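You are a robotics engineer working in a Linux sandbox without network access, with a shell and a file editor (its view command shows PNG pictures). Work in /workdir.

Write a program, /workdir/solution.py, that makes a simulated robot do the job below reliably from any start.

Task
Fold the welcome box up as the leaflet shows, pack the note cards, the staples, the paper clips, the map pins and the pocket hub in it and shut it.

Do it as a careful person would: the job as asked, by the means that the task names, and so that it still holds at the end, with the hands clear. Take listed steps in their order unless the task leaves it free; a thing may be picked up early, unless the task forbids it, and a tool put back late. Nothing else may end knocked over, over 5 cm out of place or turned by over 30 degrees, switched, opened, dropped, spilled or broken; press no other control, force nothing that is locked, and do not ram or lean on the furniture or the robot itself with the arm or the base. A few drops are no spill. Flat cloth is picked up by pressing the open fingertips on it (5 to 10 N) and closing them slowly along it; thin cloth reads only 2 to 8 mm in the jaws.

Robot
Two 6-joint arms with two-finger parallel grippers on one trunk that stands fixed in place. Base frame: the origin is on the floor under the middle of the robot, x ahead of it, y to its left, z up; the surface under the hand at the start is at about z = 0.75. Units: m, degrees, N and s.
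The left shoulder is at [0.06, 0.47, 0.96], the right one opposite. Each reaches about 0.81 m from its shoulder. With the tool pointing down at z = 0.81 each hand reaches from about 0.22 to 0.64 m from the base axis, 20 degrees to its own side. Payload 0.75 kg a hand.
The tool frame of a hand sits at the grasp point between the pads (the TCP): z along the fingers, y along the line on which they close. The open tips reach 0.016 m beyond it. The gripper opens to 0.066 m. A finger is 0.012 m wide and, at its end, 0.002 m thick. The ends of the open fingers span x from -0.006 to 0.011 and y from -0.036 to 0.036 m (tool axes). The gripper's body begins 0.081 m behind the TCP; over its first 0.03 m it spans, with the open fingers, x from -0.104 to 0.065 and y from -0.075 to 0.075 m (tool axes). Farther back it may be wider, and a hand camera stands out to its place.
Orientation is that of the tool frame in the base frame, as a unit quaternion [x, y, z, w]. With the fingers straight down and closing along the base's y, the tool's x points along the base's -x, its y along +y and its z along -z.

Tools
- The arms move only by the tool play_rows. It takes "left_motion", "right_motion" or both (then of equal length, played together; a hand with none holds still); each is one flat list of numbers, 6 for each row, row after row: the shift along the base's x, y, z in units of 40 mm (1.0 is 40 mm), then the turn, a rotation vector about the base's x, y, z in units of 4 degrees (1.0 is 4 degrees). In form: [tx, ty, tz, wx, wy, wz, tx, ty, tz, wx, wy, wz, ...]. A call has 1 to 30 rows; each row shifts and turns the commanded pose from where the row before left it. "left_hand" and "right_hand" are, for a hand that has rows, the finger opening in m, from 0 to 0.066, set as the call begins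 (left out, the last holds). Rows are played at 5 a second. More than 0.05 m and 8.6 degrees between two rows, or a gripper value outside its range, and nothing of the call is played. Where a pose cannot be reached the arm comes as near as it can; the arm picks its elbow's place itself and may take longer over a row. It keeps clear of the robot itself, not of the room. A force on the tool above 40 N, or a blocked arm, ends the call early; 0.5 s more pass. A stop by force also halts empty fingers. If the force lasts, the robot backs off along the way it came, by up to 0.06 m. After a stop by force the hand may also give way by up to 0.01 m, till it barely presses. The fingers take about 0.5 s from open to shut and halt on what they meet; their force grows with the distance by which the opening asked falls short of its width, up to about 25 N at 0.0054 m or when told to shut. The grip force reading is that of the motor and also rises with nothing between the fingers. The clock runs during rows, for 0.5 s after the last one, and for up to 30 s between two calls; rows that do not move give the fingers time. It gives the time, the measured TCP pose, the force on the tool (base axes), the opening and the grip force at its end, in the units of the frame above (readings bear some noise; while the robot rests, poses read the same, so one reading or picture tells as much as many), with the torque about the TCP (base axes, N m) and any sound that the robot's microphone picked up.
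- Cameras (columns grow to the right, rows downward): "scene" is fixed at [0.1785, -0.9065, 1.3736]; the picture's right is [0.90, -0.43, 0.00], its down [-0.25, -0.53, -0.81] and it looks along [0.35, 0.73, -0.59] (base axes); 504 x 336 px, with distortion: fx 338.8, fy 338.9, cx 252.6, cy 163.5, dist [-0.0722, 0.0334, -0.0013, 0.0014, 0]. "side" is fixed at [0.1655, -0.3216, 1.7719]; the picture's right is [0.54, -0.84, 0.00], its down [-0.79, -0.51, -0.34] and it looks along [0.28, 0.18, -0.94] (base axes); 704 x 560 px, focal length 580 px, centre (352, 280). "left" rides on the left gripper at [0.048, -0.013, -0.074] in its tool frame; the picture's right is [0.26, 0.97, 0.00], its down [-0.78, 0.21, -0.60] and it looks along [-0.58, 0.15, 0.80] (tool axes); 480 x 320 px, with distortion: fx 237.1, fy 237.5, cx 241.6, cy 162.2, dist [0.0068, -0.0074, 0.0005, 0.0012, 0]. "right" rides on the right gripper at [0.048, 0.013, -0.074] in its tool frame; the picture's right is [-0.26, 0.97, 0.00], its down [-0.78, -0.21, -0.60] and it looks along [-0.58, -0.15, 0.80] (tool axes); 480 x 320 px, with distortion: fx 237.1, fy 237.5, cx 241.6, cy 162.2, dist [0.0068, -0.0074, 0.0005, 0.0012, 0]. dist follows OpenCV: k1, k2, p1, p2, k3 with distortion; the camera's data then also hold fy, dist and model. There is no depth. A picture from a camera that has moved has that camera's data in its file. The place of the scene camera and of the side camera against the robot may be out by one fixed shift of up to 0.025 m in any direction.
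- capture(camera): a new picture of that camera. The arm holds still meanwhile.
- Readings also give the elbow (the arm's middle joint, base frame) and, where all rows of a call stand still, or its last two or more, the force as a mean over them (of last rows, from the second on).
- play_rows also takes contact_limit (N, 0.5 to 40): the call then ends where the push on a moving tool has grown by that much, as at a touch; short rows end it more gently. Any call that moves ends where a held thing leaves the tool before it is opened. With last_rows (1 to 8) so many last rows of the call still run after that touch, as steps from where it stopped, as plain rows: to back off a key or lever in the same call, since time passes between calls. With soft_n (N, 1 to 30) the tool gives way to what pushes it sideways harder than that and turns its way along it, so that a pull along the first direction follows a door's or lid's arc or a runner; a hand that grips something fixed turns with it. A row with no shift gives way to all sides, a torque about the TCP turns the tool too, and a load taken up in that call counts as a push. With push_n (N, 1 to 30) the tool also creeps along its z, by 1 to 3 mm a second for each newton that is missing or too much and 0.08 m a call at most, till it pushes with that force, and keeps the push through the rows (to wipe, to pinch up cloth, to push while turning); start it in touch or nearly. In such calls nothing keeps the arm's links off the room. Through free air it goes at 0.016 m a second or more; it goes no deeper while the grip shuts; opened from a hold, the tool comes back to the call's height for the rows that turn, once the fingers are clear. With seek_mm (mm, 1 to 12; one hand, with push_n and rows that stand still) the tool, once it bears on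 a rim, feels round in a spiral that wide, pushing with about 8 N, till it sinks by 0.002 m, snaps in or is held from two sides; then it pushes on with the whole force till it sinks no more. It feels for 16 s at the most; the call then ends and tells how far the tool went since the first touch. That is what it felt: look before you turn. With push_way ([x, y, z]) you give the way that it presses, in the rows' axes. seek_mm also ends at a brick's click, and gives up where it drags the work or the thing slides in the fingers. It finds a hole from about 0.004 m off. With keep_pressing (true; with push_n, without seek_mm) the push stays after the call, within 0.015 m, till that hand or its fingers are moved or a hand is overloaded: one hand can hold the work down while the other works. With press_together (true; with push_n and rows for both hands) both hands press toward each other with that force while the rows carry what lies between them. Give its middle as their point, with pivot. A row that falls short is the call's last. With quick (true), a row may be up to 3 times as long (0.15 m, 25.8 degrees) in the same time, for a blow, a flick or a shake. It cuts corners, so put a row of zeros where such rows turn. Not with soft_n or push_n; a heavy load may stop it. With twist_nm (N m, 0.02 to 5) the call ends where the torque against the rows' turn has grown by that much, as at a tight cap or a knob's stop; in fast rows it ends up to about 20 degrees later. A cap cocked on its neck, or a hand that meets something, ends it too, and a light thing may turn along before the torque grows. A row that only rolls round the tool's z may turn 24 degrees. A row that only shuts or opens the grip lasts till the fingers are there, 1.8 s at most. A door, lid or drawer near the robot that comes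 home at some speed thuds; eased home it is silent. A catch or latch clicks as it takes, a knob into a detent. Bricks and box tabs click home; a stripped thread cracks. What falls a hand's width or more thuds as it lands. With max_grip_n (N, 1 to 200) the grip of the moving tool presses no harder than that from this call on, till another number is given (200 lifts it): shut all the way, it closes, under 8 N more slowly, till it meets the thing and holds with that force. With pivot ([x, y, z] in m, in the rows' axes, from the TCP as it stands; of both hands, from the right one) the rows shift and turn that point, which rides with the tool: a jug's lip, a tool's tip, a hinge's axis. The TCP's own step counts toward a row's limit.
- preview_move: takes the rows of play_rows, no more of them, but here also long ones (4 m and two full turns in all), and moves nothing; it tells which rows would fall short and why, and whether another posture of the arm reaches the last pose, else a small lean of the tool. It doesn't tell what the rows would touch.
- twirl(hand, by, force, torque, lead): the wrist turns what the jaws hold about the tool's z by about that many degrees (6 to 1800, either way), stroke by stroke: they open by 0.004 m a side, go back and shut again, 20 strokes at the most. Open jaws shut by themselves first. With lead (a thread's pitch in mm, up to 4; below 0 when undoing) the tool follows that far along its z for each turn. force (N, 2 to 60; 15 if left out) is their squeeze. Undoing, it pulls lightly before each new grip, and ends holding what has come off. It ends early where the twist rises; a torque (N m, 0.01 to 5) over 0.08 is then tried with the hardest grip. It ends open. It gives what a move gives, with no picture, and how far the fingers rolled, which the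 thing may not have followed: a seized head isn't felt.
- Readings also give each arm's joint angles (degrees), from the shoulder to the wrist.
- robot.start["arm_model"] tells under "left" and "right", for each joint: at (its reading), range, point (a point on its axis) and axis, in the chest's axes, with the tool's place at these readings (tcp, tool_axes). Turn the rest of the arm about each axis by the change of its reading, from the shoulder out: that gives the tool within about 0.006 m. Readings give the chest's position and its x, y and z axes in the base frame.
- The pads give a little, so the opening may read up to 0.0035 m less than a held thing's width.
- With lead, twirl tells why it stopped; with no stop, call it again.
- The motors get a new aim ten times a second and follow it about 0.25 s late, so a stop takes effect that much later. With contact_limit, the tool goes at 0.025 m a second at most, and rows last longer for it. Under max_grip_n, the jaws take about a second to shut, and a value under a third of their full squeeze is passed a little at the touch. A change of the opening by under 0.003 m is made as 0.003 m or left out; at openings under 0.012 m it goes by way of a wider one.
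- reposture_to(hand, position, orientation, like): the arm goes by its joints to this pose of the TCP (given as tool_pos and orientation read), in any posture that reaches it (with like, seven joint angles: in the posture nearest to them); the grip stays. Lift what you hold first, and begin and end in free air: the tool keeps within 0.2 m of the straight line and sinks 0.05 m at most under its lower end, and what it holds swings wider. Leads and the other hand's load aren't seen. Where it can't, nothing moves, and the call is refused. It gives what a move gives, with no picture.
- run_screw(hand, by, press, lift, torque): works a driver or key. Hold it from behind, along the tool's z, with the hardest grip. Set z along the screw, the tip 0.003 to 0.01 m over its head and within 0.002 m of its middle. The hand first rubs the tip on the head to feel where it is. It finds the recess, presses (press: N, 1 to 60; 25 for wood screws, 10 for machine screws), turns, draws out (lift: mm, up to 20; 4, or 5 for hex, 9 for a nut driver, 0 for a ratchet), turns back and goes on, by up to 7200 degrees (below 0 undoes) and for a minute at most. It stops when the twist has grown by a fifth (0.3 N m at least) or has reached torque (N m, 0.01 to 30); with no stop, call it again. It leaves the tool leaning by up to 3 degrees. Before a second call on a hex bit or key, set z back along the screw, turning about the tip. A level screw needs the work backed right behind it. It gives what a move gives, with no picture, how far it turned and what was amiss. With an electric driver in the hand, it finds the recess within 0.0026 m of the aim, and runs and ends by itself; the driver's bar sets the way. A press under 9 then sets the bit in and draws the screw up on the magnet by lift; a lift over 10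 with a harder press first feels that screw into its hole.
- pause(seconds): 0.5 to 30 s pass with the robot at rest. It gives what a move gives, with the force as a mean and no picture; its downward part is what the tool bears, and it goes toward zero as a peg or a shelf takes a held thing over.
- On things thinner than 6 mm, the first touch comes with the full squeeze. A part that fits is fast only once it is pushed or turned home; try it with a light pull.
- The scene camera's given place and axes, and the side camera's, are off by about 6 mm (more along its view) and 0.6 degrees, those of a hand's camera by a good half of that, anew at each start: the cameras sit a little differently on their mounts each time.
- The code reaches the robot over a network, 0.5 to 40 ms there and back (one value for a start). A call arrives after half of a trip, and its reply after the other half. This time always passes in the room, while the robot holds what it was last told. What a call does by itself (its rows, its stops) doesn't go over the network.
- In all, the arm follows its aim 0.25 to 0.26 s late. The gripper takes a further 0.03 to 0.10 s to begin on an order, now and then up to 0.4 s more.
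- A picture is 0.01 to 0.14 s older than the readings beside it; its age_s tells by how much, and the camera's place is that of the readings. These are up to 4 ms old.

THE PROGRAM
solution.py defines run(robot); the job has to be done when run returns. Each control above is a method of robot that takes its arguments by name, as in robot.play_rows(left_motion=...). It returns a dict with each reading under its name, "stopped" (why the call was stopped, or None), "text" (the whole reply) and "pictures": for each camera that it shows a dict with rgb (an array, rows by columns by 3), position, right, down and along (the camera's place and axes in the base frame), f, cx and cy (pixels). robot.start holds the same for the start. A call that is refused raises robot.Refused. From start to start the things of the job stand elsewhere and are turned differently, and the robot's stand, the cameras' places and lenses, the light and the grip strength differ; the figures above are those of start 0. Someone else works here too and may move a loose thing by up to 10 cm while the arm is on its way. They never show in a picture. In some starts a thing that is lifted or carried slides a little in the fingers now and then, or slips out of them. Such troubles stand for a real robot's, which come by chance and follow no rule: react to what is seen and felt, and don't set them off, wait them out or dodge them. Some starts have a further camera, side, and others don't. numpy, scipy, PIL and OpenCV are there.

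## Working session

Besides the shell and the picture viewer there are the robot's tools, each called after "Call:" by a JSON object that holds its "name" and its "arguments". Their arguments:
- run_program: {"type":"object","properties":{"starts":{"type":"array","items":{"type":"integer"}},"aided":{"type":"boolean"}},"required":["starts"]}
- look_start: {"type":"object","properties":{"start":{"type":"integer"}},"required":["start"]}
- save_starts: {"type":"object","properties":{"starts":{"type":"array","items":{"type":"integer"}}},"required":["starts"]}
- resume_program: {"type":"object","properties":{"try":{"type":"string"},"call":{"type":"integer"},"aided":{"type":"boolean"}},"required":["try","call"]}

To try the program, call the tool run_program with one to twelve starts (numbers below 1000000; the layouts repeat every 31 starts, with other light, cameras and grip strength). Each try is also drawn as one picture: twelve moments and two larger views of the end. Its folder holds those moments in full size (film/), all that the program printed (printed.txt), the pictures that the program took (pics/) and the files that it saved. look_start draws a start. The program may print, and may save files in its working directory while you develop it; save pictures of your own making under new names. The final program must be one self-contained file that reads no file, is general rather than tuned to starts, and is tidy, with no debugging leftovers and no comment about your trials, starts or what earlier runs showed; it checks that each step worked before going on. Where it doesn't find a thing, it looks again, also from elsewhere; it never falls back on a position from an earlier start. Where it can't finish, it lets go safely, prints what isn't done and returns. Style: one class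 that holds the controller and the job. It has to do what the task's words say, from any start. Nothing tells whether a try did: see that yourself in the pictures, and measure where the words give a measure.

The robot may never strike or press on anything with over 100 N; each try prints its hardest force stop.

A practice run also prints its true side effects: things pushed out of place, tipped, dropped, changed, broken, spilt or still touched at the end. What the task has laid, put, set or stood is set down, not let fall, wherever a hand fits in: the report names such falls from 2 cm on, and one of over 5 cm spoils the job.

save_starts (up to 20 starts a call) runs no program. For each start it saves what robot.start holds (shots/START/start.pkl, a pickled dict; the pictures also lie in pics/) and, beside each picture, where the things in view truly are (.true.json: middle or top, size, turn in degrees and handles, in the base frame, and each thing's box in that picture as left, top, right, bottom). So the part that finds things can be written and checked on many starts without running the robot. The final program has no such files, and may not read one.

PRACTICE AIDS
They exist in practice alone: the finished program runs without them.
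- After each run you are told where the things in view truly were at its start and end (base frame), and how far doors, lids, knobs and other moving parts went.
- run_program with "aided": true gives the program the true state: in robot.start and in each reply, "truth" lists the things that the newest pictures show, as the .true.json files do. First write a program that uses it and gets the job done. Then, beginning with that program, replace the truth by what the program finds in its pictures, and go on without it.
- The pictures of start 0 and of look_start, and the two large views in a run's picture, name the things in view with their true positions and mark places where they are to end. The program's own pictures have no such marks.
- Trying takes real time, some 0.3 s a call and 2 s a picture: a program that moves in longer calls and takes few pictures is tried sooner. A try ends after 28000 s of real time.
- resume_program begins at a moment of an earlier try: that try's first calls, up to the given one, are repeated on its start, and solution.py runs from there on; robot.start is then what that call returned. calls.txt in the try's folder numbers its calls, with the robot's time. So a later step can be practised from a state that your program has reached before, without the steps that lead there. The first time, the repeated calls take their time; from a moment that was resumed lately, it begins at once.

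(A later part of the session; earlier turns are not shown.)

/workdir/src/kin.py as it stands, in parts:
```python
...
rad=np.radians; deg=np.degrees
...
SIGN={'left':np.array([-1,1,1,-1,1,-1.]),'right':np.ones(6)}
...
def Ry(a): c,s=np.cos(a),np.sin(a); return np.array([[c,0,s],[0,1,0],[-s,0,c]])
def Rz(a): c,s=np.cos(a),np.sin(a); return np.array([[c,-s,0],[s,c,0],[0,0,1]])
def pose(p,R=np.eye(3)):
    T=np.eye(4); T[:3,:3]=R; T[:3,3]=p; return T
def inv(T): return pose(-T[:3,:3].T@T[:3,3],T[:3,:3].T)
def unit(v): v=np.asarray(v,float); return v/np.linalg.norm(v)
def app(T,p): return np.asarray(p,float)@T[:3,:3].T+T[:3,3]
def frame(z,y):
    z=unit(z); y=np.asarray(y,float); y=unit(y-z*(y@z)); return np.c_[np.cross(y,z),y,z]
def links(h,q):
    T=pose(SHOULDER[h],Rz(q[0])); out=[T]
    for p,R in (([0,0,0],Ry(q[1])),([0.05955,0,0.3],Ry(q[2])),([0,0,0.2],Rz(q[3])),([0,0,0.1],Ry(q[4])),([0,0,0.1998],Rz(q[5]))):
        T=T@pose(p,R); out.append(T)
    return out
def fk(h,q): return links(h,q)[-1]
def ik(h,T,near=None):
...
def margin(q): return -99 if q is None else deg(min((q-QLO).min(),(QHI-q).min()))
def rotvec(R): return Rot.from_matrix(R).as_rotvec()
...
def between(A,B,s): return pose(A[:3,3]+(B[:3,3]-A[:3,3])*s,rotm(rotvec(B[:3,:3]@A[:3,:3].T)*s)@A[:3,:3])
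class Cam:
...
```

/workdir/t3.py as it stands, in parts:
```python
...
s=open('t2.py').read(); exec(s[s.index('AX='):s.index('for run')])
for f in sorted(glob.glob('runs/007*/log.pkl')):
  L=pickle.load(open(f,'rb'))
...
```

```bash
cd /workdir
cat > src/ctl.py <<'E'
from types import SimpleNamespace as NS
AX=[2,1,1,2,1,2]
MASS=[(1,0.79,[0.02,0,0.22]),(2,0.32,[0,0,0.105]),(3,0.41,[0,0.0,0.05]),(4,0.12,[0,0,0.047]),(5,0.6,[-0.012,0,-0.11])]
def torques(h,q):
    L=links(h,q); t=np.zeros(6)
    for i,m,c in MASS:
        p=app(L[i],c)
        for j in range(i+1):
            r=p-L[j][:3,3]; a=L[j][:3,AX[j]]; t[j]+=9.81*m*(r[0]*a[1]-r[1]*a[0])
    return t
DOWN=frame([0,0,-1],[0,1,0]); TIP=0.016
KNOWN=('stopped','text','t','truth','pictures','chest position','chest axes','arm_model')
def dense(A,path,v,w):
    out=[]
    for B in path:
        n=int(np.ceil(max(np.linalg.norm(B[:3,3]-A[:3,3])/(v/5),deg(np.linalg.norm(rotvec(B[:3,:3]@A[:3,:3].T)))/(w/5),1e-6)))
        out+=[between(A,B,(i+1)/n) for i in range(n)]; A=B
    return out
PIV={'right side':(0.1015,0),'left side':(-0.1015,0),'front wall':(0,-0.0816),'back wall':(0,0.0816)}
class Dev:
    def __init__(s,robot,cal,state=None):
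        s.rb=robot; s.r=robot.start; s.log=[]; s.truth={}; s.n=-1; s.out=[]; s.states={}
        s.take(robot.start); s.arm={}
        if state:
            st=pickle.load(open(state[0],'rb'))[state[1]]; s.arm=st['arm']; s.n=st['n']; s.truth={**st['truth'],**s.truth}; return
        for h in('left','right'):
            a=s.arm[h]=NS(off=rad(np.array(cal[h])),play=np.zeros(6),open=0.066)
            p=np.array(s.r[h+'_tool_pos'])+[0,0,0.03]
            s.take(robot.reposture_to(hand=h,position=list(map(float,p)),orientation=[0,1,0,0])); a.cmd=pose(p,DOWN); a.q=s.q(h)+a.off
    def p(s,*a): s.out.append(' '.join(str(x) for x in a))
    def mark(s,name):
        import copy
        s.states[name]=copy.deepcopy(dict(arm=s.arm,n=s.n,truth=s.truth)); s.p('MARK',name,s.n)
    def take(s,r):
        s.n+=1
        if 'left_tool_pos' in r: s.r=r
        s.fresh=set()
        for t in r.get('truth') or []:
            k=t['name'].replace('welcome box ',''); s.truth[k]=t; s.fresh.add(k)
        if r.get('stopped'): s.p('STOP',r['stopped'])
        for k in r:
            if k not in KNOWN and not k.startswith(('left_','right_')) and 'allow a turn' not in k: s.p('  NOTE',k,':',r[k])
        return r
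    def meas(s,h): return pose(s.r[h+'_tool_pos'],Rot.from_quat(s.r[h+'_orientation']).as_matrix())
    def q(s,h): return rad(np.array(s.r[h+'_joint angles'])[[0,1,3,4,5,6]])*SIGN[h]
    def now(s,h): q=s.q(h); return fk(h,q+s.arm[h].off)@inv(fk(h,q))@s.meas(h)
    def aim(s,h): return fk(h,s.arm[h].q)
    def F(s,h): return np.array(s.r[h+'_ft_force'])
    def solve(s,h,P,q):
        Q=[]
        for T in P:
            q2=ik(h,T,q)
            if margin(q2)<1 or np.abs(q2-q).max()>rad(25): return None
            q=q2; Q.append(q)
        return Q
    def go(s,h,path,v=0.1,w=25,**kw):
        if isinstance(path,np.ndarray) and path.ndim==2: path=[path]
        Q=s.solve(h,dense(s.aim(h),path,v,w),s.arm[h].q)
        if Q is None: raise RuntimeError('unreachable')
        return s.play(h,Q,**kw)
    def play(s,h,Q,hand=None,**kw):
        a=s.arm[h]
        for i in range(0,len(Q),30):
            rows=[]
            for q in Q[i:i+30]:
                a.play=np.clip(a.play+(q-a.q)/rad(0.15),-1,1); a.q=q; t=torques(h,q)
                d=np.array([.25,.1,.22,.1,.13,.25])+np.array([0,.095,.07,0,0,0])*abs(t)
                B=fk(h,q-a.off+rad(d*a.play-np.array([0,.16,.18,1,.6,0])*t)); A=a.cmd
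                rows+=list((B[:3,3]-A[:3,3])/0.04)+list(deg(rotvec(B[:3,:3]@A[:3,:3].T))/4); a.cmd=B
            k={h+'_motion':[float(x) for x in rows]}
            if hand is not None: k[h+'_hand']=a.open=float(hand)
            r=s.take(s.rb.play_rows(**k,**kw))
            if r['stopped']: raise RuntimeError(r['stopped'])
            if np.linalg.norm(s.now(h)[:3,3]-s.aim(h)[:3,3])>0.03: s.p(r['text']); raise RuntimeError('lost')
        return r
    def travel(s,h,T,z=0.9,**kw):
        A=s.aim(h); A2=A.copy(); A2[2,3]=max(z,A[2,3]); T2=T.copy(); T2[2,3]=max(z,T[2,3])
        Q=s.solve(h,dense(A,[A2],0.15,30),s.arm[h].q); q0=Q[-1]; q1=ik(h,T2)
        n=int(max(np.abs(q1-q0).max()/rad(6),np.abs(q1-q0)[[0,3,4,5]].sum()/rad(7),np.linalg.norm(T2[:3,3]-A2[:3,3])/0.025))+1
        for i in range(n):
            f=(i+1)/n; q=q0+(q1-q0)*f; X=fk(h,q); X[2,3]=max(X[2,3],min(A2[2,3],T2[2,3])); Q.append(ik(h,X,q))
        Q+=s.solve(h,dense(T2,[T],0.1,30),q1)
        return s.play(h,Q+Q[-1:],**kw)
    def grip(s,h,o,**kw): return s.play(h,[s.arm[h].q],hand=o,**kw)
    def cap(s,c,tag=''):
        r=s.take(s.rb.capture(camera=c)); p=r['pictures'][c]
        s.log.append(dict(cam=c,tag=tag,pic=p,r={k:v for k,v in s.r.items() if k not in('pictures','truth','text')},truth=dict(s.truth),fresh=s.fresh))
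        return Cam(p)
    def save(s):
        pickle.dump(s.log,open('log.pkl','wb')); pickle.dump(s.states,open('states.pkl','wb')); open('out.txt','w').write('\n'.join(s.out)+'\n')
    def box(s):
        tr=s.truth; b=tr['welcome box']; c=np.array(b['centre']); yaw=rad(b['yaw'])
        return pose([c[0],c[1],0.75],Rz(yaw))
    def watch(s,h,pc,tgt):
        CT=np.array([[-0.2572,-0.7743,-0.5782,0.0478],[0.9664,-0.2074,-0.152,0.0124],[-0.0022,-0.5978,0.8016,-0.0744],[0,0,0,1]])
        l=unit(np.array(tgt)-pc); y=unit(np.cross([0,0,1],l)); R=frame(l,y)@Ry(rad(45)) if 0 else frame(l,-y)@Ry(rad(45))
        T=pose(np.array(pc)-R@CT[:3,3],R); s.travel(h,T,z=0.95)
    def st(s,h,tag=''):
        b=s.truth['welcome box']; B=s.box()
        s.p(f'{s.n:3d}',tag,'err',(B[:3,:3].T@(s.now(h)[:3,3]-s.aim(h)[:3,3])*1000).round(1),'F',(B[:3,:3].T@s.F(h)).round(0),'op',s.r[h+'_opening'],s.r[h+'_grasp_force'],'box',*b['centre'],b['yaw'],b['tilt'],*[''.join(w[0] for w in k.split())+('=' if k in s.fresh else '~')+str(round(t['now'])) for k,t in s.truth.items() if abs(t.get('now',0))>0.5])
CAL={29:dict(right=[0.63,0.11,-0.25,-1.46,0.15,-1.07],left=[0.29,-0.29,0.37,-0.76,-0.44,-1.85]),20:dict(right=[0.44,-0.03,-0.02,-1.37,0.13,-1.0],left=[1.95,-1.1,0.94,-3.43,3.29,-2.6])}
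def at(B,p,R,pt=(0,0,TIP)):
    """tool pose with tool point pt at box point p, R in box axes"""
    return B@pose(np.array(p,float)-R@np.array(pt,float),R)
def run(robot):
    import traceback
    t0=time.time(); d=make(robot)
    try: job(d)
    except Exception: d.p(traceback.format_exc()[-600:])
    d.p('real',round(time.time()-t0)); d.save()
E
cat > src/e4.py <<'E'
def make(robot): return Dev(robot,CAL[29])
def job(d):
    import os
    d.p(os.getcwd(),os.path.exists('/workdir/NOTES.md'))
    h='right'; B=d.box()
    d.watch('left',app(B,[0.13,-0.27,0.13]),app(B,[0.11,0,0.02]))
    R=frame([0,0,-1],[-1,0,0])   # finger -y is outside (box +x)
    if margin(ik(h,at(B,[0.12,0,0],R)))<margin(ik(h,at(B,[0.12,0,0],R@Rz(np.pi)))): R=R@Rz(np.pi)
    sg=np.sign(R[0,1])
    def P(xa,za,op,tilt): return at(B,[xa,0,za],Ry(-rad(tilt))@R,(0,-sg*op/2,TIP))
    d.travel(h,P(0.089,0.02,0.066,-2.5)); d.cap(h); d.st(h,'above'); d.mark('above')
    for z in (0.01,0.005,0.003,0.001,-0.001):
        d.go(h,P(0.089,z,0.066,-2.5),v=0.02); d.st(h,f'z {z}')
    d.cap('left');d.cap(h)
    d.go(h,[P(0.089,-0.001,0.060,-2.7)]*3,hand=0.057,max_grip_n=4); d.st(h,'close')
    for t in (2,6,10,15,20,26,32):
        d.go(h,[P(0.089,-0.001,0.060,t)],w=10,hand=0.05); d.st(h,f'tilt {t}')
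        if t in(10,32): d.cap('left');d.cap(h); d.st(h,'cap')
    d.grip(h,0.066); d.st(h,'open')
    d.go(h,P(0.08,0.06,0.066,32)); d.cap('left');d.cap(h); d.st(h,'up')
E
cat > show.py <<'E'
import sys,glob,pickle,cv2,numpy as np
runs=sorted(glob.glob('runs/*')); a=sys.argv[1:]
run=[r for r in runs if a[0] in r][-1] if a and a[0]!='-' else runs[-1]
print(run); print(open(run+'/out.txt').read())
L=pickle.load(open(run+'/log.pkl','rb'))
if len(a)>1: L=[e for e in L if e['cam'] in a[1]]
ims=[]
for i,e in enumerate(L):
    im=e['pic']['rgb']
    im=cv2.resize(im,(480,320),interpolation=cv2.INTER_AREA); im=np.clip(im*(230/np.percentile(im,98)),0,255).astype(np.uint8)
    cv2.putText(im,f"{i} {e['cam']} {e['tag']}",(4,16),0,0.55,(255,0,0),2); ims.append(im)
n=3 if len(ims)<=9 else 4
while len(ims)%n: ims.append(ims[0]*0)
im=np.vstack([np.hstack(ims[i:i+n]) for i in range(0,len(ims),n)])
cv2.imwrite('v/a.png',cv2.resize(im,None,fx=1320/im.shape[1],fy=1320/im.shape[1],interpolation=cv2.INTER_AREA)[...,::-1])
E
cat src/kin.py src/ctl.py src/e4.py > solution.py
```

```text
(no output)
```

Call:
{"name": "run_program", "arguments": {"starts": [29], "aided": true}}

```text
start 29: the program ran to its end; ended at 8 s after 3 calls; force stops 1, the hardest at 47 N; side effects: kit cards is still touched; picture: runs/008_start29/film.png
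truly, at the start (base frame, m): welcome box middle [0.407, -0.18, 0.751], turned 160.0 degrees; note cards middle [0.367, 0.118, 0.763], turned 119.0 degrees; welcome box inside top [0.406, -0.181, 0.753], turned 160.0 degrees; staples middle [0.456, 0.13, 0.762], turned -156.0 degrees; paper clips middle [0.426, 0.189, 0.764], turned -151.0 degrees; map pins middle [0.545, 0.169, 0.764], turned -158.0 degrees; pocket hub middle [0.514, 0.229, 0.762], turned -152.0 degrees; welcome box right front ear middle [0.326, -0.036, 0.751], turned to -0.0 degrees (shut 90.0, open 0.0); welcome box right side middle [0.289, -0.137, 0.751], turned to 0.0 degrees (shut 90.0, open 0.0); welcome box right back ear middle [0.253, -0.235, 0.751], turned to 0.0 degrees (shut 90.0, open 0.0); welcome box front wall middle [0.443, -0.08, 0.751], turned to -0.0 degrees (shut 90.0, open 0.0); goods tray middle [0.455, 0.161, 0.754], turned 116.0 degrees; welcome box wall top middle [0.452, -0.055, 0.751], turned to -0.0 degrees (shut 90.0, open 0.0); welcome box inner wall middle [0.462, -0.029, 0.751], turned to -0.0 degrees (shut 90.0, open 0.0); welcome box back wall middle [0.37, -0.279, 0.751], turned to -0.0 degrees (shut 90.0, open 0.0); welcome box right lid wing middle [0.226, -0.337, 0.751], turned to 0.0 degrees (shut 90.0, open 0.0)
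truly, at the end (base frame, m): welcome box middle [0.407, -0.18, 0.751], turned 160.0 degrees; note cards middle [0.383, 0.101, 0.763], turned 118.0 degrees; welcome box inside top [0.406, -0.181, 0.753], turned 160.0 degrees; staples middle [0.457, 0.13, 0.762], turned -156.0 degrees; paper clips middle [0.426, 0.188, 0.764], turned -151.0 degrees; map pins middle [0.546, 0.168, 0.764], turned -158.0 degrees; pocket hub middle [0.515, 0.229, 0.762], turned -152.0 degrees; welcome box right front ear middle [0.326, -0.036, 0.751], turned to -0.0 degrees (shut 90.0, open 0.0); welcome box inner wall middle [0.462, -0.029, 0.751], turned to -0.0 degrees (shut 90.0, open 0.0); welcome box wall top middle [0.452, -0.055, 0.751], turned to -0.0 degrees (shut 90.0, open 0.0); welcome box front wall middle [0.443, -0.08, 0.751], turned to -0.0 degrees (shut 90.0, open 0.0); goods tray middle [0.455, 0.16, 0.754], turned 116.0 degrees; welcome box right side middle [0.289, -0.137, 0.751], turned to 0.0 degrees (shut 90.0, open 0.0); welcome box left front ear middle [0.561, -0.122, 0.751], turned to -0.0 degrees (shut 90.0, open 0.0); welcome box right back ear middle [0.253, -0.235, 0.751], turned to 0.0 degrees (shut 90.0, open 0.0); welcome box left side middle [0.525, -0.223, 0.751], turned to 0.0 degrees (shut 90.0, open 0.0)
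truly, parts that move: welcome box right front ear turns from 90 (shut) to 0 (open) degrees: -0 at the start, -0 to -0 on the way, -0 at the end; welcome box right side turns from 90 (shut) to 0 (open) degrees: 0 at the start, 0 to 0 on the way, 0 at the end; welcome box right back ear turns from 90 (shut) to 0 (open) degrees: 0 at the start, 0 to 0 on the way, 0 at the end; welcome box front wall turns from 90 (shut) to 0 (open) degrees: -0 at the start, -0 to -0 on the way, -0 at the end; welcome box wall top turns from 90 (shut) to 0 (open) degrees: -0 at the start, -0 to -0 on the way, -0 at the end; welcome box inner wall turns from 90 (shut) to 0 (open) degrees: -0 at the start, -0 to -0 on the way, -0 at the end; welcome box back wall turns from 90 (shut) to 0 (open) degrees: -0 at the start, -0 to -0 on the way, -0 at the end; welcome box right lid wing turns from 90 (shut) to 0 (open) degrees: 0 at the start, 0 to 0 on the way, 0 at the end
```

```bash
cd /workdir; python3 show.py
```

```text
runs/008_start29
/workdir/runs/008_start29 True
STOP stopped in row 27 (left hand): the force on the tool passed its limit at 47 N (the readings are from after the stop); the commanded pose is now the measured one
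  NOTE stops so far : 1, the hardest at 47 N
  NOTE stopped in row 27 (left hand) : the force on the tool passed its limit at 47 N (the readings are from after the stop); the commanded pose is now the measured one
^^^
  File "solution.py", line 152, in watch
    T=pose(np.array(pc)-R@CT[:3,3],R); s.travel(h,T,z=0.95)
                                       ~~~~~~~~^^^^^^^^^^^^
  File "solution.py", line 138, in travel
    return s.play(h,Q+Q[-1:],**kw)
           ~~~~~~^^^^^^^^^^^^^^^^^
  File "solution.py", line 128, in play
    if r['stopped']: raise RuntimeError(r['stopped'])
                     ^^^^^^^^^^^^^^^^^^^^^^^^^^^^^^^^
RuntimeError: stopped in row 27 (left hand): the force on the tool passed its limit at 47 N (the readings are from after the stop); the commanded pose is now the measured one

real 6
Traceback (most recent call last):
  File "/workdir/show.py", line 14, in <module>
    im=np.vstack([np.hstack(ims[i:i+n]) for i in range(0,len(ims),n)])
ValueError: need at least one array to concatenate
```

View /workdir/v/a.png

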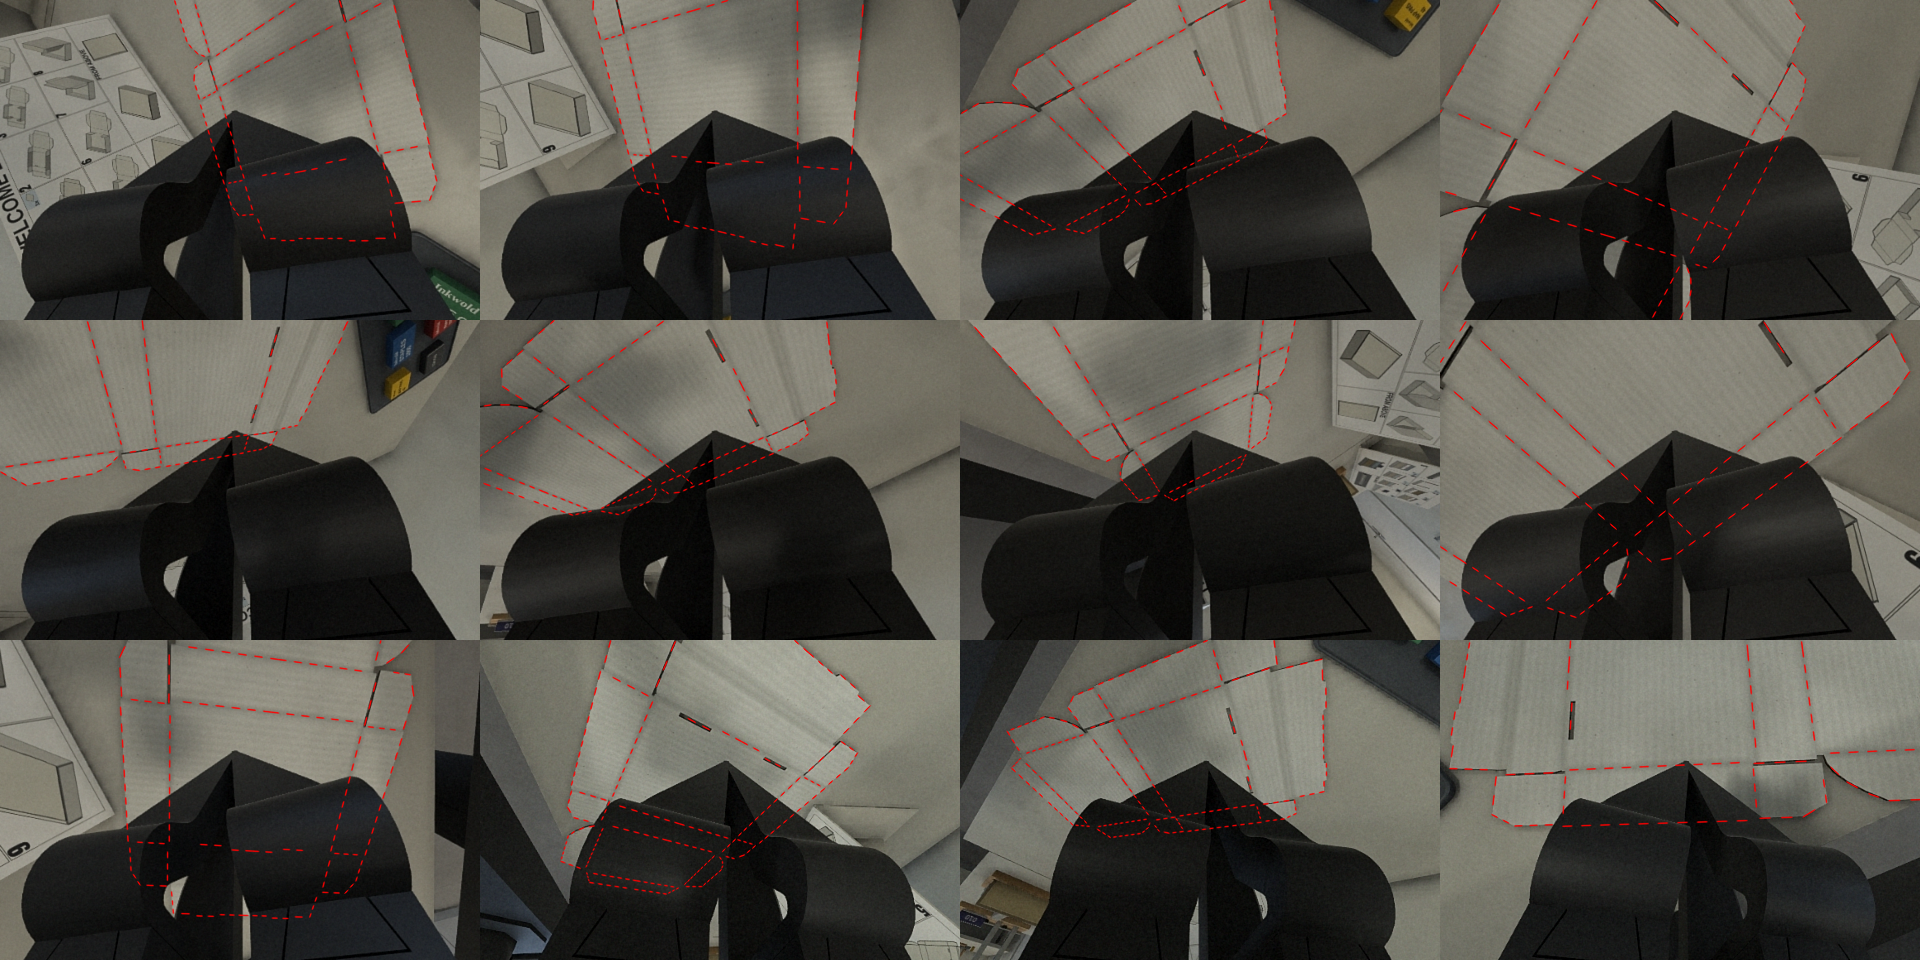

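```bash
cd /workdir
python3 - <<'E'
s=open('src/ctl.py').read()
s=s.replace("R=frame(l,y)@Ry(rad(45)) if 0 else frame(l,-y)@Ry(rad(45))","R=frame(l,y)@Ry(rad(24))")
s=s.replace("KNOWN=","""BODY=np.array([(x,y,z) for x in(-.022,.028) for y in(-.075,.075) for z in(-.075,-.11)]+[(x,y,z) for x,z in((-.115,-.085),(-.125,-.12),(-.06,-.17),(.03,-.17)) for y in(-.025,.025)]+[(.065,y,-.078) for y in(-.025,.025)])
KNOWN=""")
s=s.replace("""        a=s.arm[h]
        for i in range(0,len(Q),30):""","""        a=s.arm[h]
        low=min(app(fk(h,q),BODY)[:,2].min() for q in Q)
        if low<(0.757 if h=='right' else 0.785): raise RuntimeError(f'low {low}')
        for i in range(0,len(Q),30):""")
open('src/ctl.py','w').write(s)
s=open('show.py').read()
s=s.replace("    im=e['pic']['rgb']\n","    im=e['pic']['rgb']\n    if e['cam']=='left': im=im[::-1,::-1].copy()\n").replace("ims=[]\n","ims=[]; cv2.imwrite('v/a.png',np.zeros((8,8,3),np.uint8))\nif not L: sys.exit()\n")
open('show.py','w').write(s)
E
sed -i 's/app(B,\[0.13,-0.27,0.13\])/app(B,[0.13,-0.25,0.13])/; /import os/d; /os.getcwd/d' src/e4.py
cat src/kin.py src/ctl.py src/e4.py > solution.py
```

```text
(no output)
```

Call:
{"name": "run_program", "arguments": {"starts": [29], "aided": true}}

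```text
start 29: the program ran to its end; ended at 34 s after 29 calls; force stops 0; side effects: none; picture: runs/009_start29/film.png
truly, at the start (base frame, m): welcome box middle [0.407, -0.18, 0.751], turned 160.0 degrees; note cards middle [0.367, 0.118, 0.763], turned 119.0 degrees; welcome box inside top [0.406, -0.181, 0.753], turned 160.0 degrees; staples middle [0.456, 0.13, 0.762], turned -156.0 degrees; paper clips middle [0.426, 0.189, 0.764], turned -151.0 degrees; map pins middle [0.545, 0.169, 0.764], turned -158.0 degrees; pocket hub middle [0.514, 0.229, 0.762], turned -152.0 degrees; welcome box right front ear middle [0.326, -0.036, 0.751], turned to -0.0 degrees (shut 90.0, open 0.0); welcome box right side middle [0.289, -0.137, 0.751], turned to 0.0 degrees (shut 90.0, open 0.0); welcome box right back ear middle [0.253, -0.235, 0.751], turned to 0.0 degrees (shut 90.0, open 0.0); welcome box front wall middle [0.443, -0.08, 0.751], turned to -0.0 degrees (shut 90.0, open 0.0); goods tray middle [0.455, 0.161, 0.754], turned 116.0 degrees; welcome box wall top middle [0.452, -0.055, 0.751], turned to -0.0 degrees (shut 90.0, open 0.0); welcome box inner wall middle [0.462, -0.029, 0.751], turned to -0.0 degrees (shut 90.0, open 0.0); welcome box back wall middle [0.37, -0.279, 0.751], turned to -0.0 degrees (shut 90.0, open 0.0); welcome box right lid wing middle [0.226, -0.337, 0.751], turned to 0.0 degrees (shut 90.0, open 0.0)
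truly, at the end (base frame, m): welcome box middle [0.41, -0.18, 0.752], turned 160.0 degrees; note cards middle [0.367, 0.118, 0.763], turned 119.0 degrees; welcome box inside top [0.409, -0.181, 0.753], turned 160.0 degrees; staples middle [0.456, 0.13, 0.762], turned -156.0 degrees; paper clips middle [0.426, 0.189, 0.764], turned -151.0 degrees; map pins middle [0.545, 0.169, 0.764], turned -158.0 degrees; pocket hub middle [0.514, 0.229, 0.762], turned -152.0 degrees; welcome box right side middle [0.292, -0.136, 0.752], turned to 0.1 degrees (shut 90.0, open 0.0); welcome box right front ear middle [0.329, -0.035, 0.752], turned to 0.0 degrees (shut 90.0, open 0.0); welcome box right back ear middle [0.256, -0.235, 0.752], turned to 0.0 degrees (shut 90.0, open 0.0); welcome box back wall middle [0.373, -0.279, 0.752], turned to -0.0 degrees (shut 90.0, open 0.0); welcome box front wall middle [0.447, -0.08, 0.752], turned to 0.0 degrees (shut 90.0, open 0.0); welcome box inner wall middle [0.465, -0.03, 0.752], turned to -0.0 degrees (shut 90.0, open 0.0); welcome box wall top middle [0.456, -0.055, 0.752], turned to -0.0 degrees (shut 90.0, open 0.0); goods tray middle [0.455, 0.161, 0.754], turned 116.0 degrees; welcome box right lid wing middle [0.229, -0.336, 0.752], turned to 0.0 degrees (shut 90.0, open 0.0)
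truly, parts that move: welcome box right front ear turns from 90 (shut) to 0 (open) degrees: -0 at the start, -0 to -0 on the way, 0 at the end; welcome box right side turns from 90 (shut) to 0 (open) degrees: 0 at the start, 0 to 9.7 on the way, 0.1 at the end; welcome box right back ear turns from 90 (shut) to 0 (open) degrees: 0 at the start, 0 to 0 on the way, 0 at the end; welcome box front wall turns from 90 (shut) to 0 (open) degrees: -0 at the start, -0 to -0 on the way, 0 at the end; welcome box wall top turns from 90 (shut) to 0 (open) degrees: -0 at the start, -0 to -0 on the way, -0 at the end; welcome box inner wall turns from 90 (shut) to 0 (open) degrees: -0 at the start, -0 to -0 on the way, -0 at the end; welcome box back wall turns from 90 (shut) to 0 (open) degrees: -0 at the start, -0 to -0 on the way, -0 at the end; welcome box right lid wing turns from 90 (shut) to 0 (open) degrees: 0 at the start, 0 to 0 on the way, 0 at the end
```

```bash
cd /workdir; python3 show.py
```

```text
runs/009_start29
  NOTE taken : 
  6 above err [-0.3 -0.8 -0.1] F [-0. -1.  2.] op 0.066 0.0 box 0.407 -0.18 0.751 160.0 0
MARK above 6
  7 z 0.01 err [-0.3 -0.5 -0.4] F [-0. -0.  2.] op 0.066 0.1 box 0.407 -0.18 0.751 160.0 0
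  8 z 0.005 err [-0.4 -0.8  0.1] F [-0. -1.  1.] op 0.066 0.0 box 0.407 -0.18 0.751 160.0 0
  9 z 0.003 err [-0.3 -0.8  0.3] F [-1. -0.  1.] op 0.066 0.1 box 0.407 -0.18 0.751 160.0 0
 10 z 0.001 err [-0.3 -0.9  2.2] F [-0.  1.  6.] op 0.066 0.1 box 0.407 -0.18 0.751 160.0 0
 11 z -0.001 err [-0.5 -0.9  4.1] F [ 2.  3. 11.] op 0.066 0.2 box 0.407 -0.18 0.751 160.0 0
  NOTE taken : 
  NOTE taken : 
 14 close err [ 1.3 -1.1  4. ] F [ 4.  4. 13.] op 0.0592 11.8 box 0.406 -0.179 0.751 160.0 0
 15 tilt 2 err [ 2.2 -1.8  3.8] F [ 3.  4. 10.] op 0.0558 4.1 box 0.407 -0.179 0.751 160.0 0 rs=5
 16 tilt 6 err [ 2.2 -2.1  3.8] F [ 4.  6. 10.] op 0.0554 3.7 box 0.407 -0.179 0.751 160.0 0 rs=10
 17 tilt 10 err [ 0.8 -2.4  3.2] F [1. 2. 7.] op 0.0507 0.1 box 0.407 -0.179 0.751 160.0 0
  NOTE taken : 
  NOTE taken : 
 19 cap err [ 0.8 -2.4  3.2] F [1. 2. 7.] op 0.0507 0.1 box 0.407 -0.179 0.751 160.0 0
 20 tilt 15 err [ 0.7 -2.3  3.2] F [1. 3. 4.] op 0.0507 0.0 box 0.407 -0.179 0.751 160.0 0
 21 tilt 20 err [ 0.7 -2.3  2.9] F [2. 2. 5.] op 0.0507 0.1 box 0.407 -0.179 0.751 160.0 0
 22 tilt 26 err [ 0.7 -2.3  2.9] F [2. 1. 5.] op 0.0507 0.1 box 0.407 -0.179 0.752 160.0 0
 23 tilt 32 err [ 0.8 -1.8  2.6] F [2. 3. 3.] op 0.0507 0.0 box 0.407 -0.179 0.751 160.0 0
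  NOTE taken : 
  NOTE taken : 
 25 cap err [ 0.8 -1.8  2.6] F [2. 3. 3.] op 0.0507 0.0 box 0.407 -0.179 0.751 160.0 0
 26 open err [ 3.9 -2.9  6.2] F [ 2.  3. 10.] op 0.0646 0.0 box 0.409 -0.179 0.751 160.0 0
  NOTE taken : 
  NOTE taken : 
 29 up err [0.8 0.4 0.5] F [ 0.  1. -2.] op 0.0656 0.0 box 0.41 -0.18 0.752 160.0 0
real 36
```

View /workdir/v/a.png

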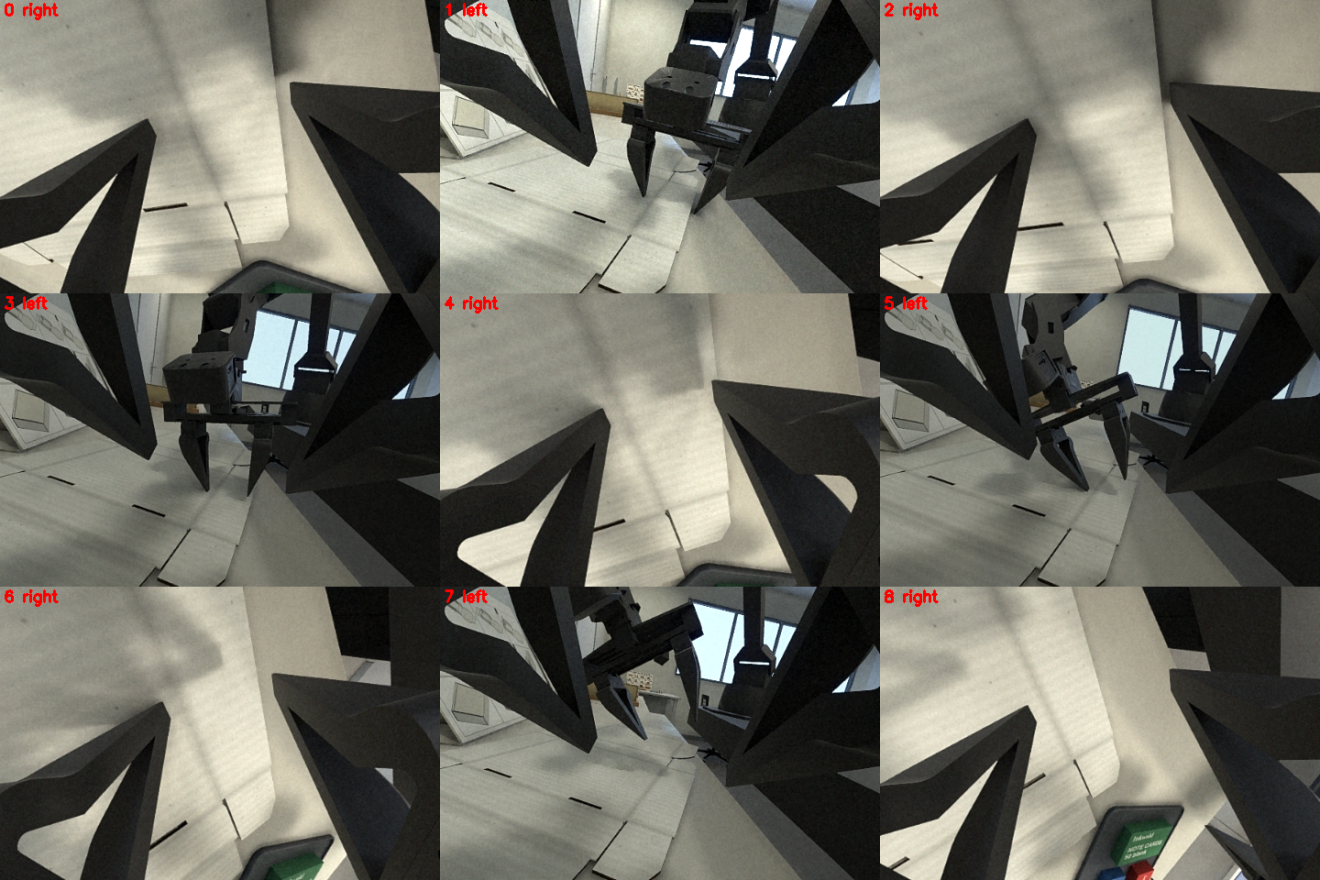

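```bash
cd /workdir; sed -i "s/KNOWN=('stopped'/KNOWN=('taken','stopped'/" src/ctl.py; cat > src/e4.py <<'E'
def make(robot): return Dev(robot,CAL[29],('/workdir/runs/009_start29/states.pkl','above'))
def job(d):
    h='right'
    R=frame([0,0,-1],[-1,0,0])@Rz(np.pi)
    sg=np.sign(R[0,1])
    for N,t0,w,xa,t1 in [(4,-3.5,25,20),(8,-3.5,25,20),(8,-3.5,25,35),(8,-4,25,35),(14,-3.5,25,35)][:0]+[(4,-3.5,25,.089,20),(8,-3.5,25,.089,20),(4,-3.8,25,.096,20),(8,-3.8,25,.096,20),(8,-3.8,25,.096,35),(14,-3.8,25,.096,35)]:
        B=d.box(); op=0.149-xa
        def P(xa,za,op,tilt): return at(B,[xa,0,za],Ry(-rad(tilt))@R,(0,-sg*op/2,TIP))
        d.p('trial',N,t0,w,xa,t1)
        d.go(h,P(xa-0.003,0.02,op+.006,t0),hand=op+0.006,max_grip_n=N)
        d.go(h,P(xa-0.003,0.001,op+.006,t0),v=0.04); d.st(h,'down')
        d.go(h,[P(xa,0.001,op,t0)]*3,hand=0.03,max_grip_n=N); d.st(h,'close')
        d.go(h,[P(xa,0.0,op-0.003,t) for t in np.linspace(t0,t1,6)[1:]],w=w*2); d.st(h,f'tilt')
        d.go(h,[d.aim(h)]*4); d.st(h,f'wait')
        if t1>30: d.cap('left'); d.cap(h)
        d.go(h,P(xa-0.01,0.03,op,t1),hand=0.066); d.st(h,'up')
        d.go(h,P(xa-0.003,0.06,op,t0))
E
cat src/kin.py src/ctl.py src/e4.py > solution.py
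```

```text
(no output)
```

Call:
{"name": "resume_program", "arguments": {"try": "009_start29", "call": 6, "aided": true}}

```text
start 29: the program ran to its end; ended at 71 s after 46 calls; force stops 0; side effects: none; picture: runs/010_start29/film.png
truly, at the start (base frame, m): welcome box middle [0.407, -0.18, 0.751], turned 160.0 degrees; note cards middle [0.367, 0.118, 0.763], turned 119.0 degrees; welcome box inside top [0.406, -0.181, 0.753], turned 160.0 degrees; staples middle [0.456, 0.13, 0.762], turned -156.0 degrees; paper clips middle [0.426, 0.189, 0.764], turned -151.0 degrees; map pins middle [0.545, 0.169, 0.764], turned -158.0 degrees; pocket hub middle [0.514, 0.229, 0.762], turned -152.0 degrees; welcome box right front ear middle [0.326, -0.036, 0.751], turned to -0.0 degrees (shut 90.0, open 0.0); welcome box right side middle [0.289, -0.137, 0.751], turned to 0.0 degrees (shut 90.0, open 0.0); welcome box right back ear middle [0.253, -0.235, 0.751], turned to 0.0 degrees (shut 90.0, open 0.0); welcome box front wall middle [0.443, -0.08, 0.751], turned to -0.0 degrees (shut 90.0, open 0.0); goods tray middle [0.455, 0.161, 0.754], turned 116.0 degrees; welcome box wall top middle [0.452, -0.055, 0.751], turned to -0.0 degrees (shut 90.0, open 0.0); welcome box inner wall middle [0.462, -0.029, 0.751], turned to -0.0 degrees (shut 90.0, open 0.0); welcome box back wall middle [0.37, -0.279, 0.751], turned to -0.0 degrees (shut 90.0, open 0.0); welcome box right lid wing middle [0.226, -0.337, 0.751], turned to 0.0 degrees (shut 90.0, open 0.0)
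truly, at the end (base frame, m): welcome box middle [0.478, -0.185, 0.752], turned 162.0 degrees; note cards middle [0.367, 0.118, 0.763], turned 119.0 degrees; welcome box inside top [0.477, -0.186, 0.753], turned 162.0 degrees; staples middle [0.456, 0.13, 0.762], turned -156.0 degrees; paper clips middle [0.426, 0.189, 0.764], turned -151.0 degrees; map pins middle [0.545, 0.169, 0.764], turned -158.0 degrees; pocket hub middle [0.514, 0.229, 0.762], turned -152.0 degrees; welcome box right side middle [0.359, -0.146, 0.752], turned to 0.0 degrees (shut 90.0, open 0.0); welcome box right back ear middle [0.326, -0.246, 0.752], turned to 0.2 degrees (shut 90.0, open 0.0); welcome box right front ear middle [0.392, -0.044, 0.752], turned to 0.1 degrees (shut 90.0, open 0.0); welcome box back wall middle [0.445, -0.285, 0.752], turned to -0.0 degrees (shut 90.0, open 0.0); welcome box front wall middle [0.511, -0.084, 0.752], turned to 0.0 degrees (shut 90.0, open 0.0); welcome box wall top middle [0.519, -0.058, 0.752], turned to -0.0 degrees (shut 90.0, open 0.0); goods tray middle [0.455, 0.161, 0.754], turned 116.0 degrees; welcome box inner wall middle [0.528, -0.033, 0.752], turned to 0.0 degrees (shut 90.0, open 0.0); welcome box right lid wing middle [0.303, -0.348, 0.752], turned to 0.0 degrees (shut 90.0, open 0.0)
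truly, parts that move: welcome box right front ear turns from 90 (shut) to 0 (open) degrees: -0 at the start, -0 to 0.1 on the way, 0.1 at the end; welcome box right side turns from 90 (shut) to 0 (open) degrees: 0 at the start, 0 to 0.9 on the way, 0 at the end; welcome box right back ear turns from 90 (shut) to 0 (open) degrees: 0 at the start, 0 to 0.2 on the way, 0.2 at the end; welcome box front wall turns from 90 (shut) to 0 (open) degrees: -0 at the start, -0 to -0 on the way, 0 at the end; welcome box wall top turns from 90 (shut) to 0 (open) degrees: -0 at the start, -0 to -0 on the way, -0 at the end; welcome box inner wall turns from 90 (shut) to 0 (open) degrees: -0 at the start, -0 to -0 on the way, 0 at the end; welcome box back wall turns from 90 (shut) to 0 (open) degrees: -0 at the start, -0 to -0 on the way, -0 at the end; welcome box right lid wing turns from 90 (shut) to 0 (open) degrees: 0 at the start, 0 to 0 on the way, 0 at the end
```

```bash
cd /workdir; python3 show.py
```

```text
runs/010_start29
trial 4 -3.5 25 0.089 20
  8 down err [-0.7 -0.3  3. ] F [-0.  2.  8.] op 0.066 0.0 box 0.407 -0.18 0.751 160.0 0
  9 close err [ 2.7 -0.4  2.3] F [ 6.  4. 10.] op 0.0578 3.8 box 0.407 -0.18 0.751 160.0 0
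 10 tilt err [ 0.6 -0.1  0.1] F [2. 3. 2.] op 0.0347 0.0 box 0.41 -0.179 0.752 160.0 0 rs=1
 11 wait err [ 0.4 -0.  -0.1] F [1. 1. 1.] op 0.0289 0.0 box 0.41 -0.179 0.752 160.0 0 rs=1
 12 up err [ 0.8 -0.2 -0.6] F [-0. -0. -2.] op 0.066 0.1 box 0.418 -0.182 0.752 159.0 0 rs=1
trial 8 -3.5 25 0.089 20
 15 down err [-0.1 -2.3  3.3] F [1. 0. 7.] op 0.0656 0.2 box 0.418 -0.182 0.752 159.0 0 rs=1
 16 close err [ 2.9 -1.7  2.3] F [1. 2. 3.] op 0.05 2.3 box 0.42 -0.183 0.752 159.0 0 rs=1
 17 tilt err [-0.3  0.1  0.3] F [1. 3. 2.] op 0.0309 0.1 box 0.424 -0.184 0.752 160.0 0
 18 wait err [-0.3  0.1  0.3] F [1. 3. 1.] op 0.0309 0.0 box 0.424 -0.184 0.752 160.0 0
 19 up err [ 0.7 -0.2  0.2] F [-1.  1. -3.] op 0.066 0.0 box 0.432 -0.186 0.752 160.0 0
trial 4 -3.8 25 0.096 20
 22 down err [ 0.3 -0.5  2.9] F [ 0.  1. 10.] op 0.0598 0.1 box 0.432 -0.186 0.752 160.0 0
 23 close err [ 4.5 -1.5  2.3] F [3. 0. 5.] op 0.0445 2.8 box 0.432 -0.186 0.751 160.0 0
 24 tilt err [-0.7 -0.2  0.3] F [1. 2. 3.] op 0.0326 0.1 box 0.433 -0.185 0.751 160.0 0
 25 wait err [-0.5 -0.3  0.2] F [2. 4. 1.] op 0.0299 0.1 box 0.433 -0.185 0.752 160.0 0
 26 up err [ 0.8 -1.  -0. ] F [-0. -0. -2.] op 0.066 0.1 box 0.443 -0.187 0.752 160.0 0
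trial 8 -3.8 25 0.096 20
 29 down err [-0.5 -0.   2.9] F [1. 3. 9.] op 0.0598 0.3 box 0.443 -0.187 0.752 160.0 0
 30 close err [ 4.  -0.7  2.3] F [ 2.  3. 10.] op 0.0466 0.1 box 0.443 -0.187 0.752 160.0 0
 31 tilt err [ 0.  -1.2  0.6] F [2. 4. 2.] op 0.0326 0.1 box 0.447 -0.187 0.751 161.0 0
 32 wait err [ 0.4 -0.7  0.5] F [2. 3. 1.] op 0.0296 0.1 box 0.446 -0.187 0.752 161.0 0
 33 up err [ 0.8 -0.9 -0.9] F [ 1.  1. -2.] op 0.0656 0.1 box 0.453 -0.185 0.752 161.0 0
trial 8 -3.8 25 0.096 35
 36 down err [-1.6  0.   3.1] F [-0.  2. 10.] op 0.0595 0.1 box 0.453 -0.185 0.752 161.0 0
 37 close err [ 3.1 -0.6  2.3] F [2. 1. 6.] op 0.0462 1.4 box 0.454 -0.185 0.752 161.0 0
 38 tilt err [-1.3  0.9  0.1] F [2. 4. 1.] op 0.0299 0.0 box 0.458 -0.185 0.752 161.0 0
 39 wait err [-1.2  0.4  0.6] F [3. 4. 2.] op 0.0299 0.1 box 0.458 -0.185 0.752 161.0 0
 42 up err [ 0.  -0.8  0.6] F [ 0. -0. -2.] op 0.066 0.0 box 0.465 -0.185 0.752 161.0 0
trial 14 -3.8 25 0.096 35
 45 down err [-0.4 -1.6  3. ] F [ 1.  3. 10.] op 0.0592 0.2 box 0.465 -0.185 0.752 161.0 0
 46 close err [ 2.4 -3.   2.3] F [4. 1. 8.] op 0.0415 5.2 box 0.469 -0.185 0.752 161.0 0
 47 tilt err [-1.2  0.4 -1.4] F [3. 4. 1.] op 0.0296 0.0 box 0.473 -0.186 0.752 162.0 0
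 48 wait err [-1.3 -0.6 -0.7] F [3. 4. 1.] op 0.0296 0.1 box 0.473 -0.186 0.752 162.0 0
 51 up err [-0.2 -0.5 -0.2] F [ 1.  0. -3.] op 0.0656 0.1 box 0.478 -0.185 0.752 162.0 0
real 40
```

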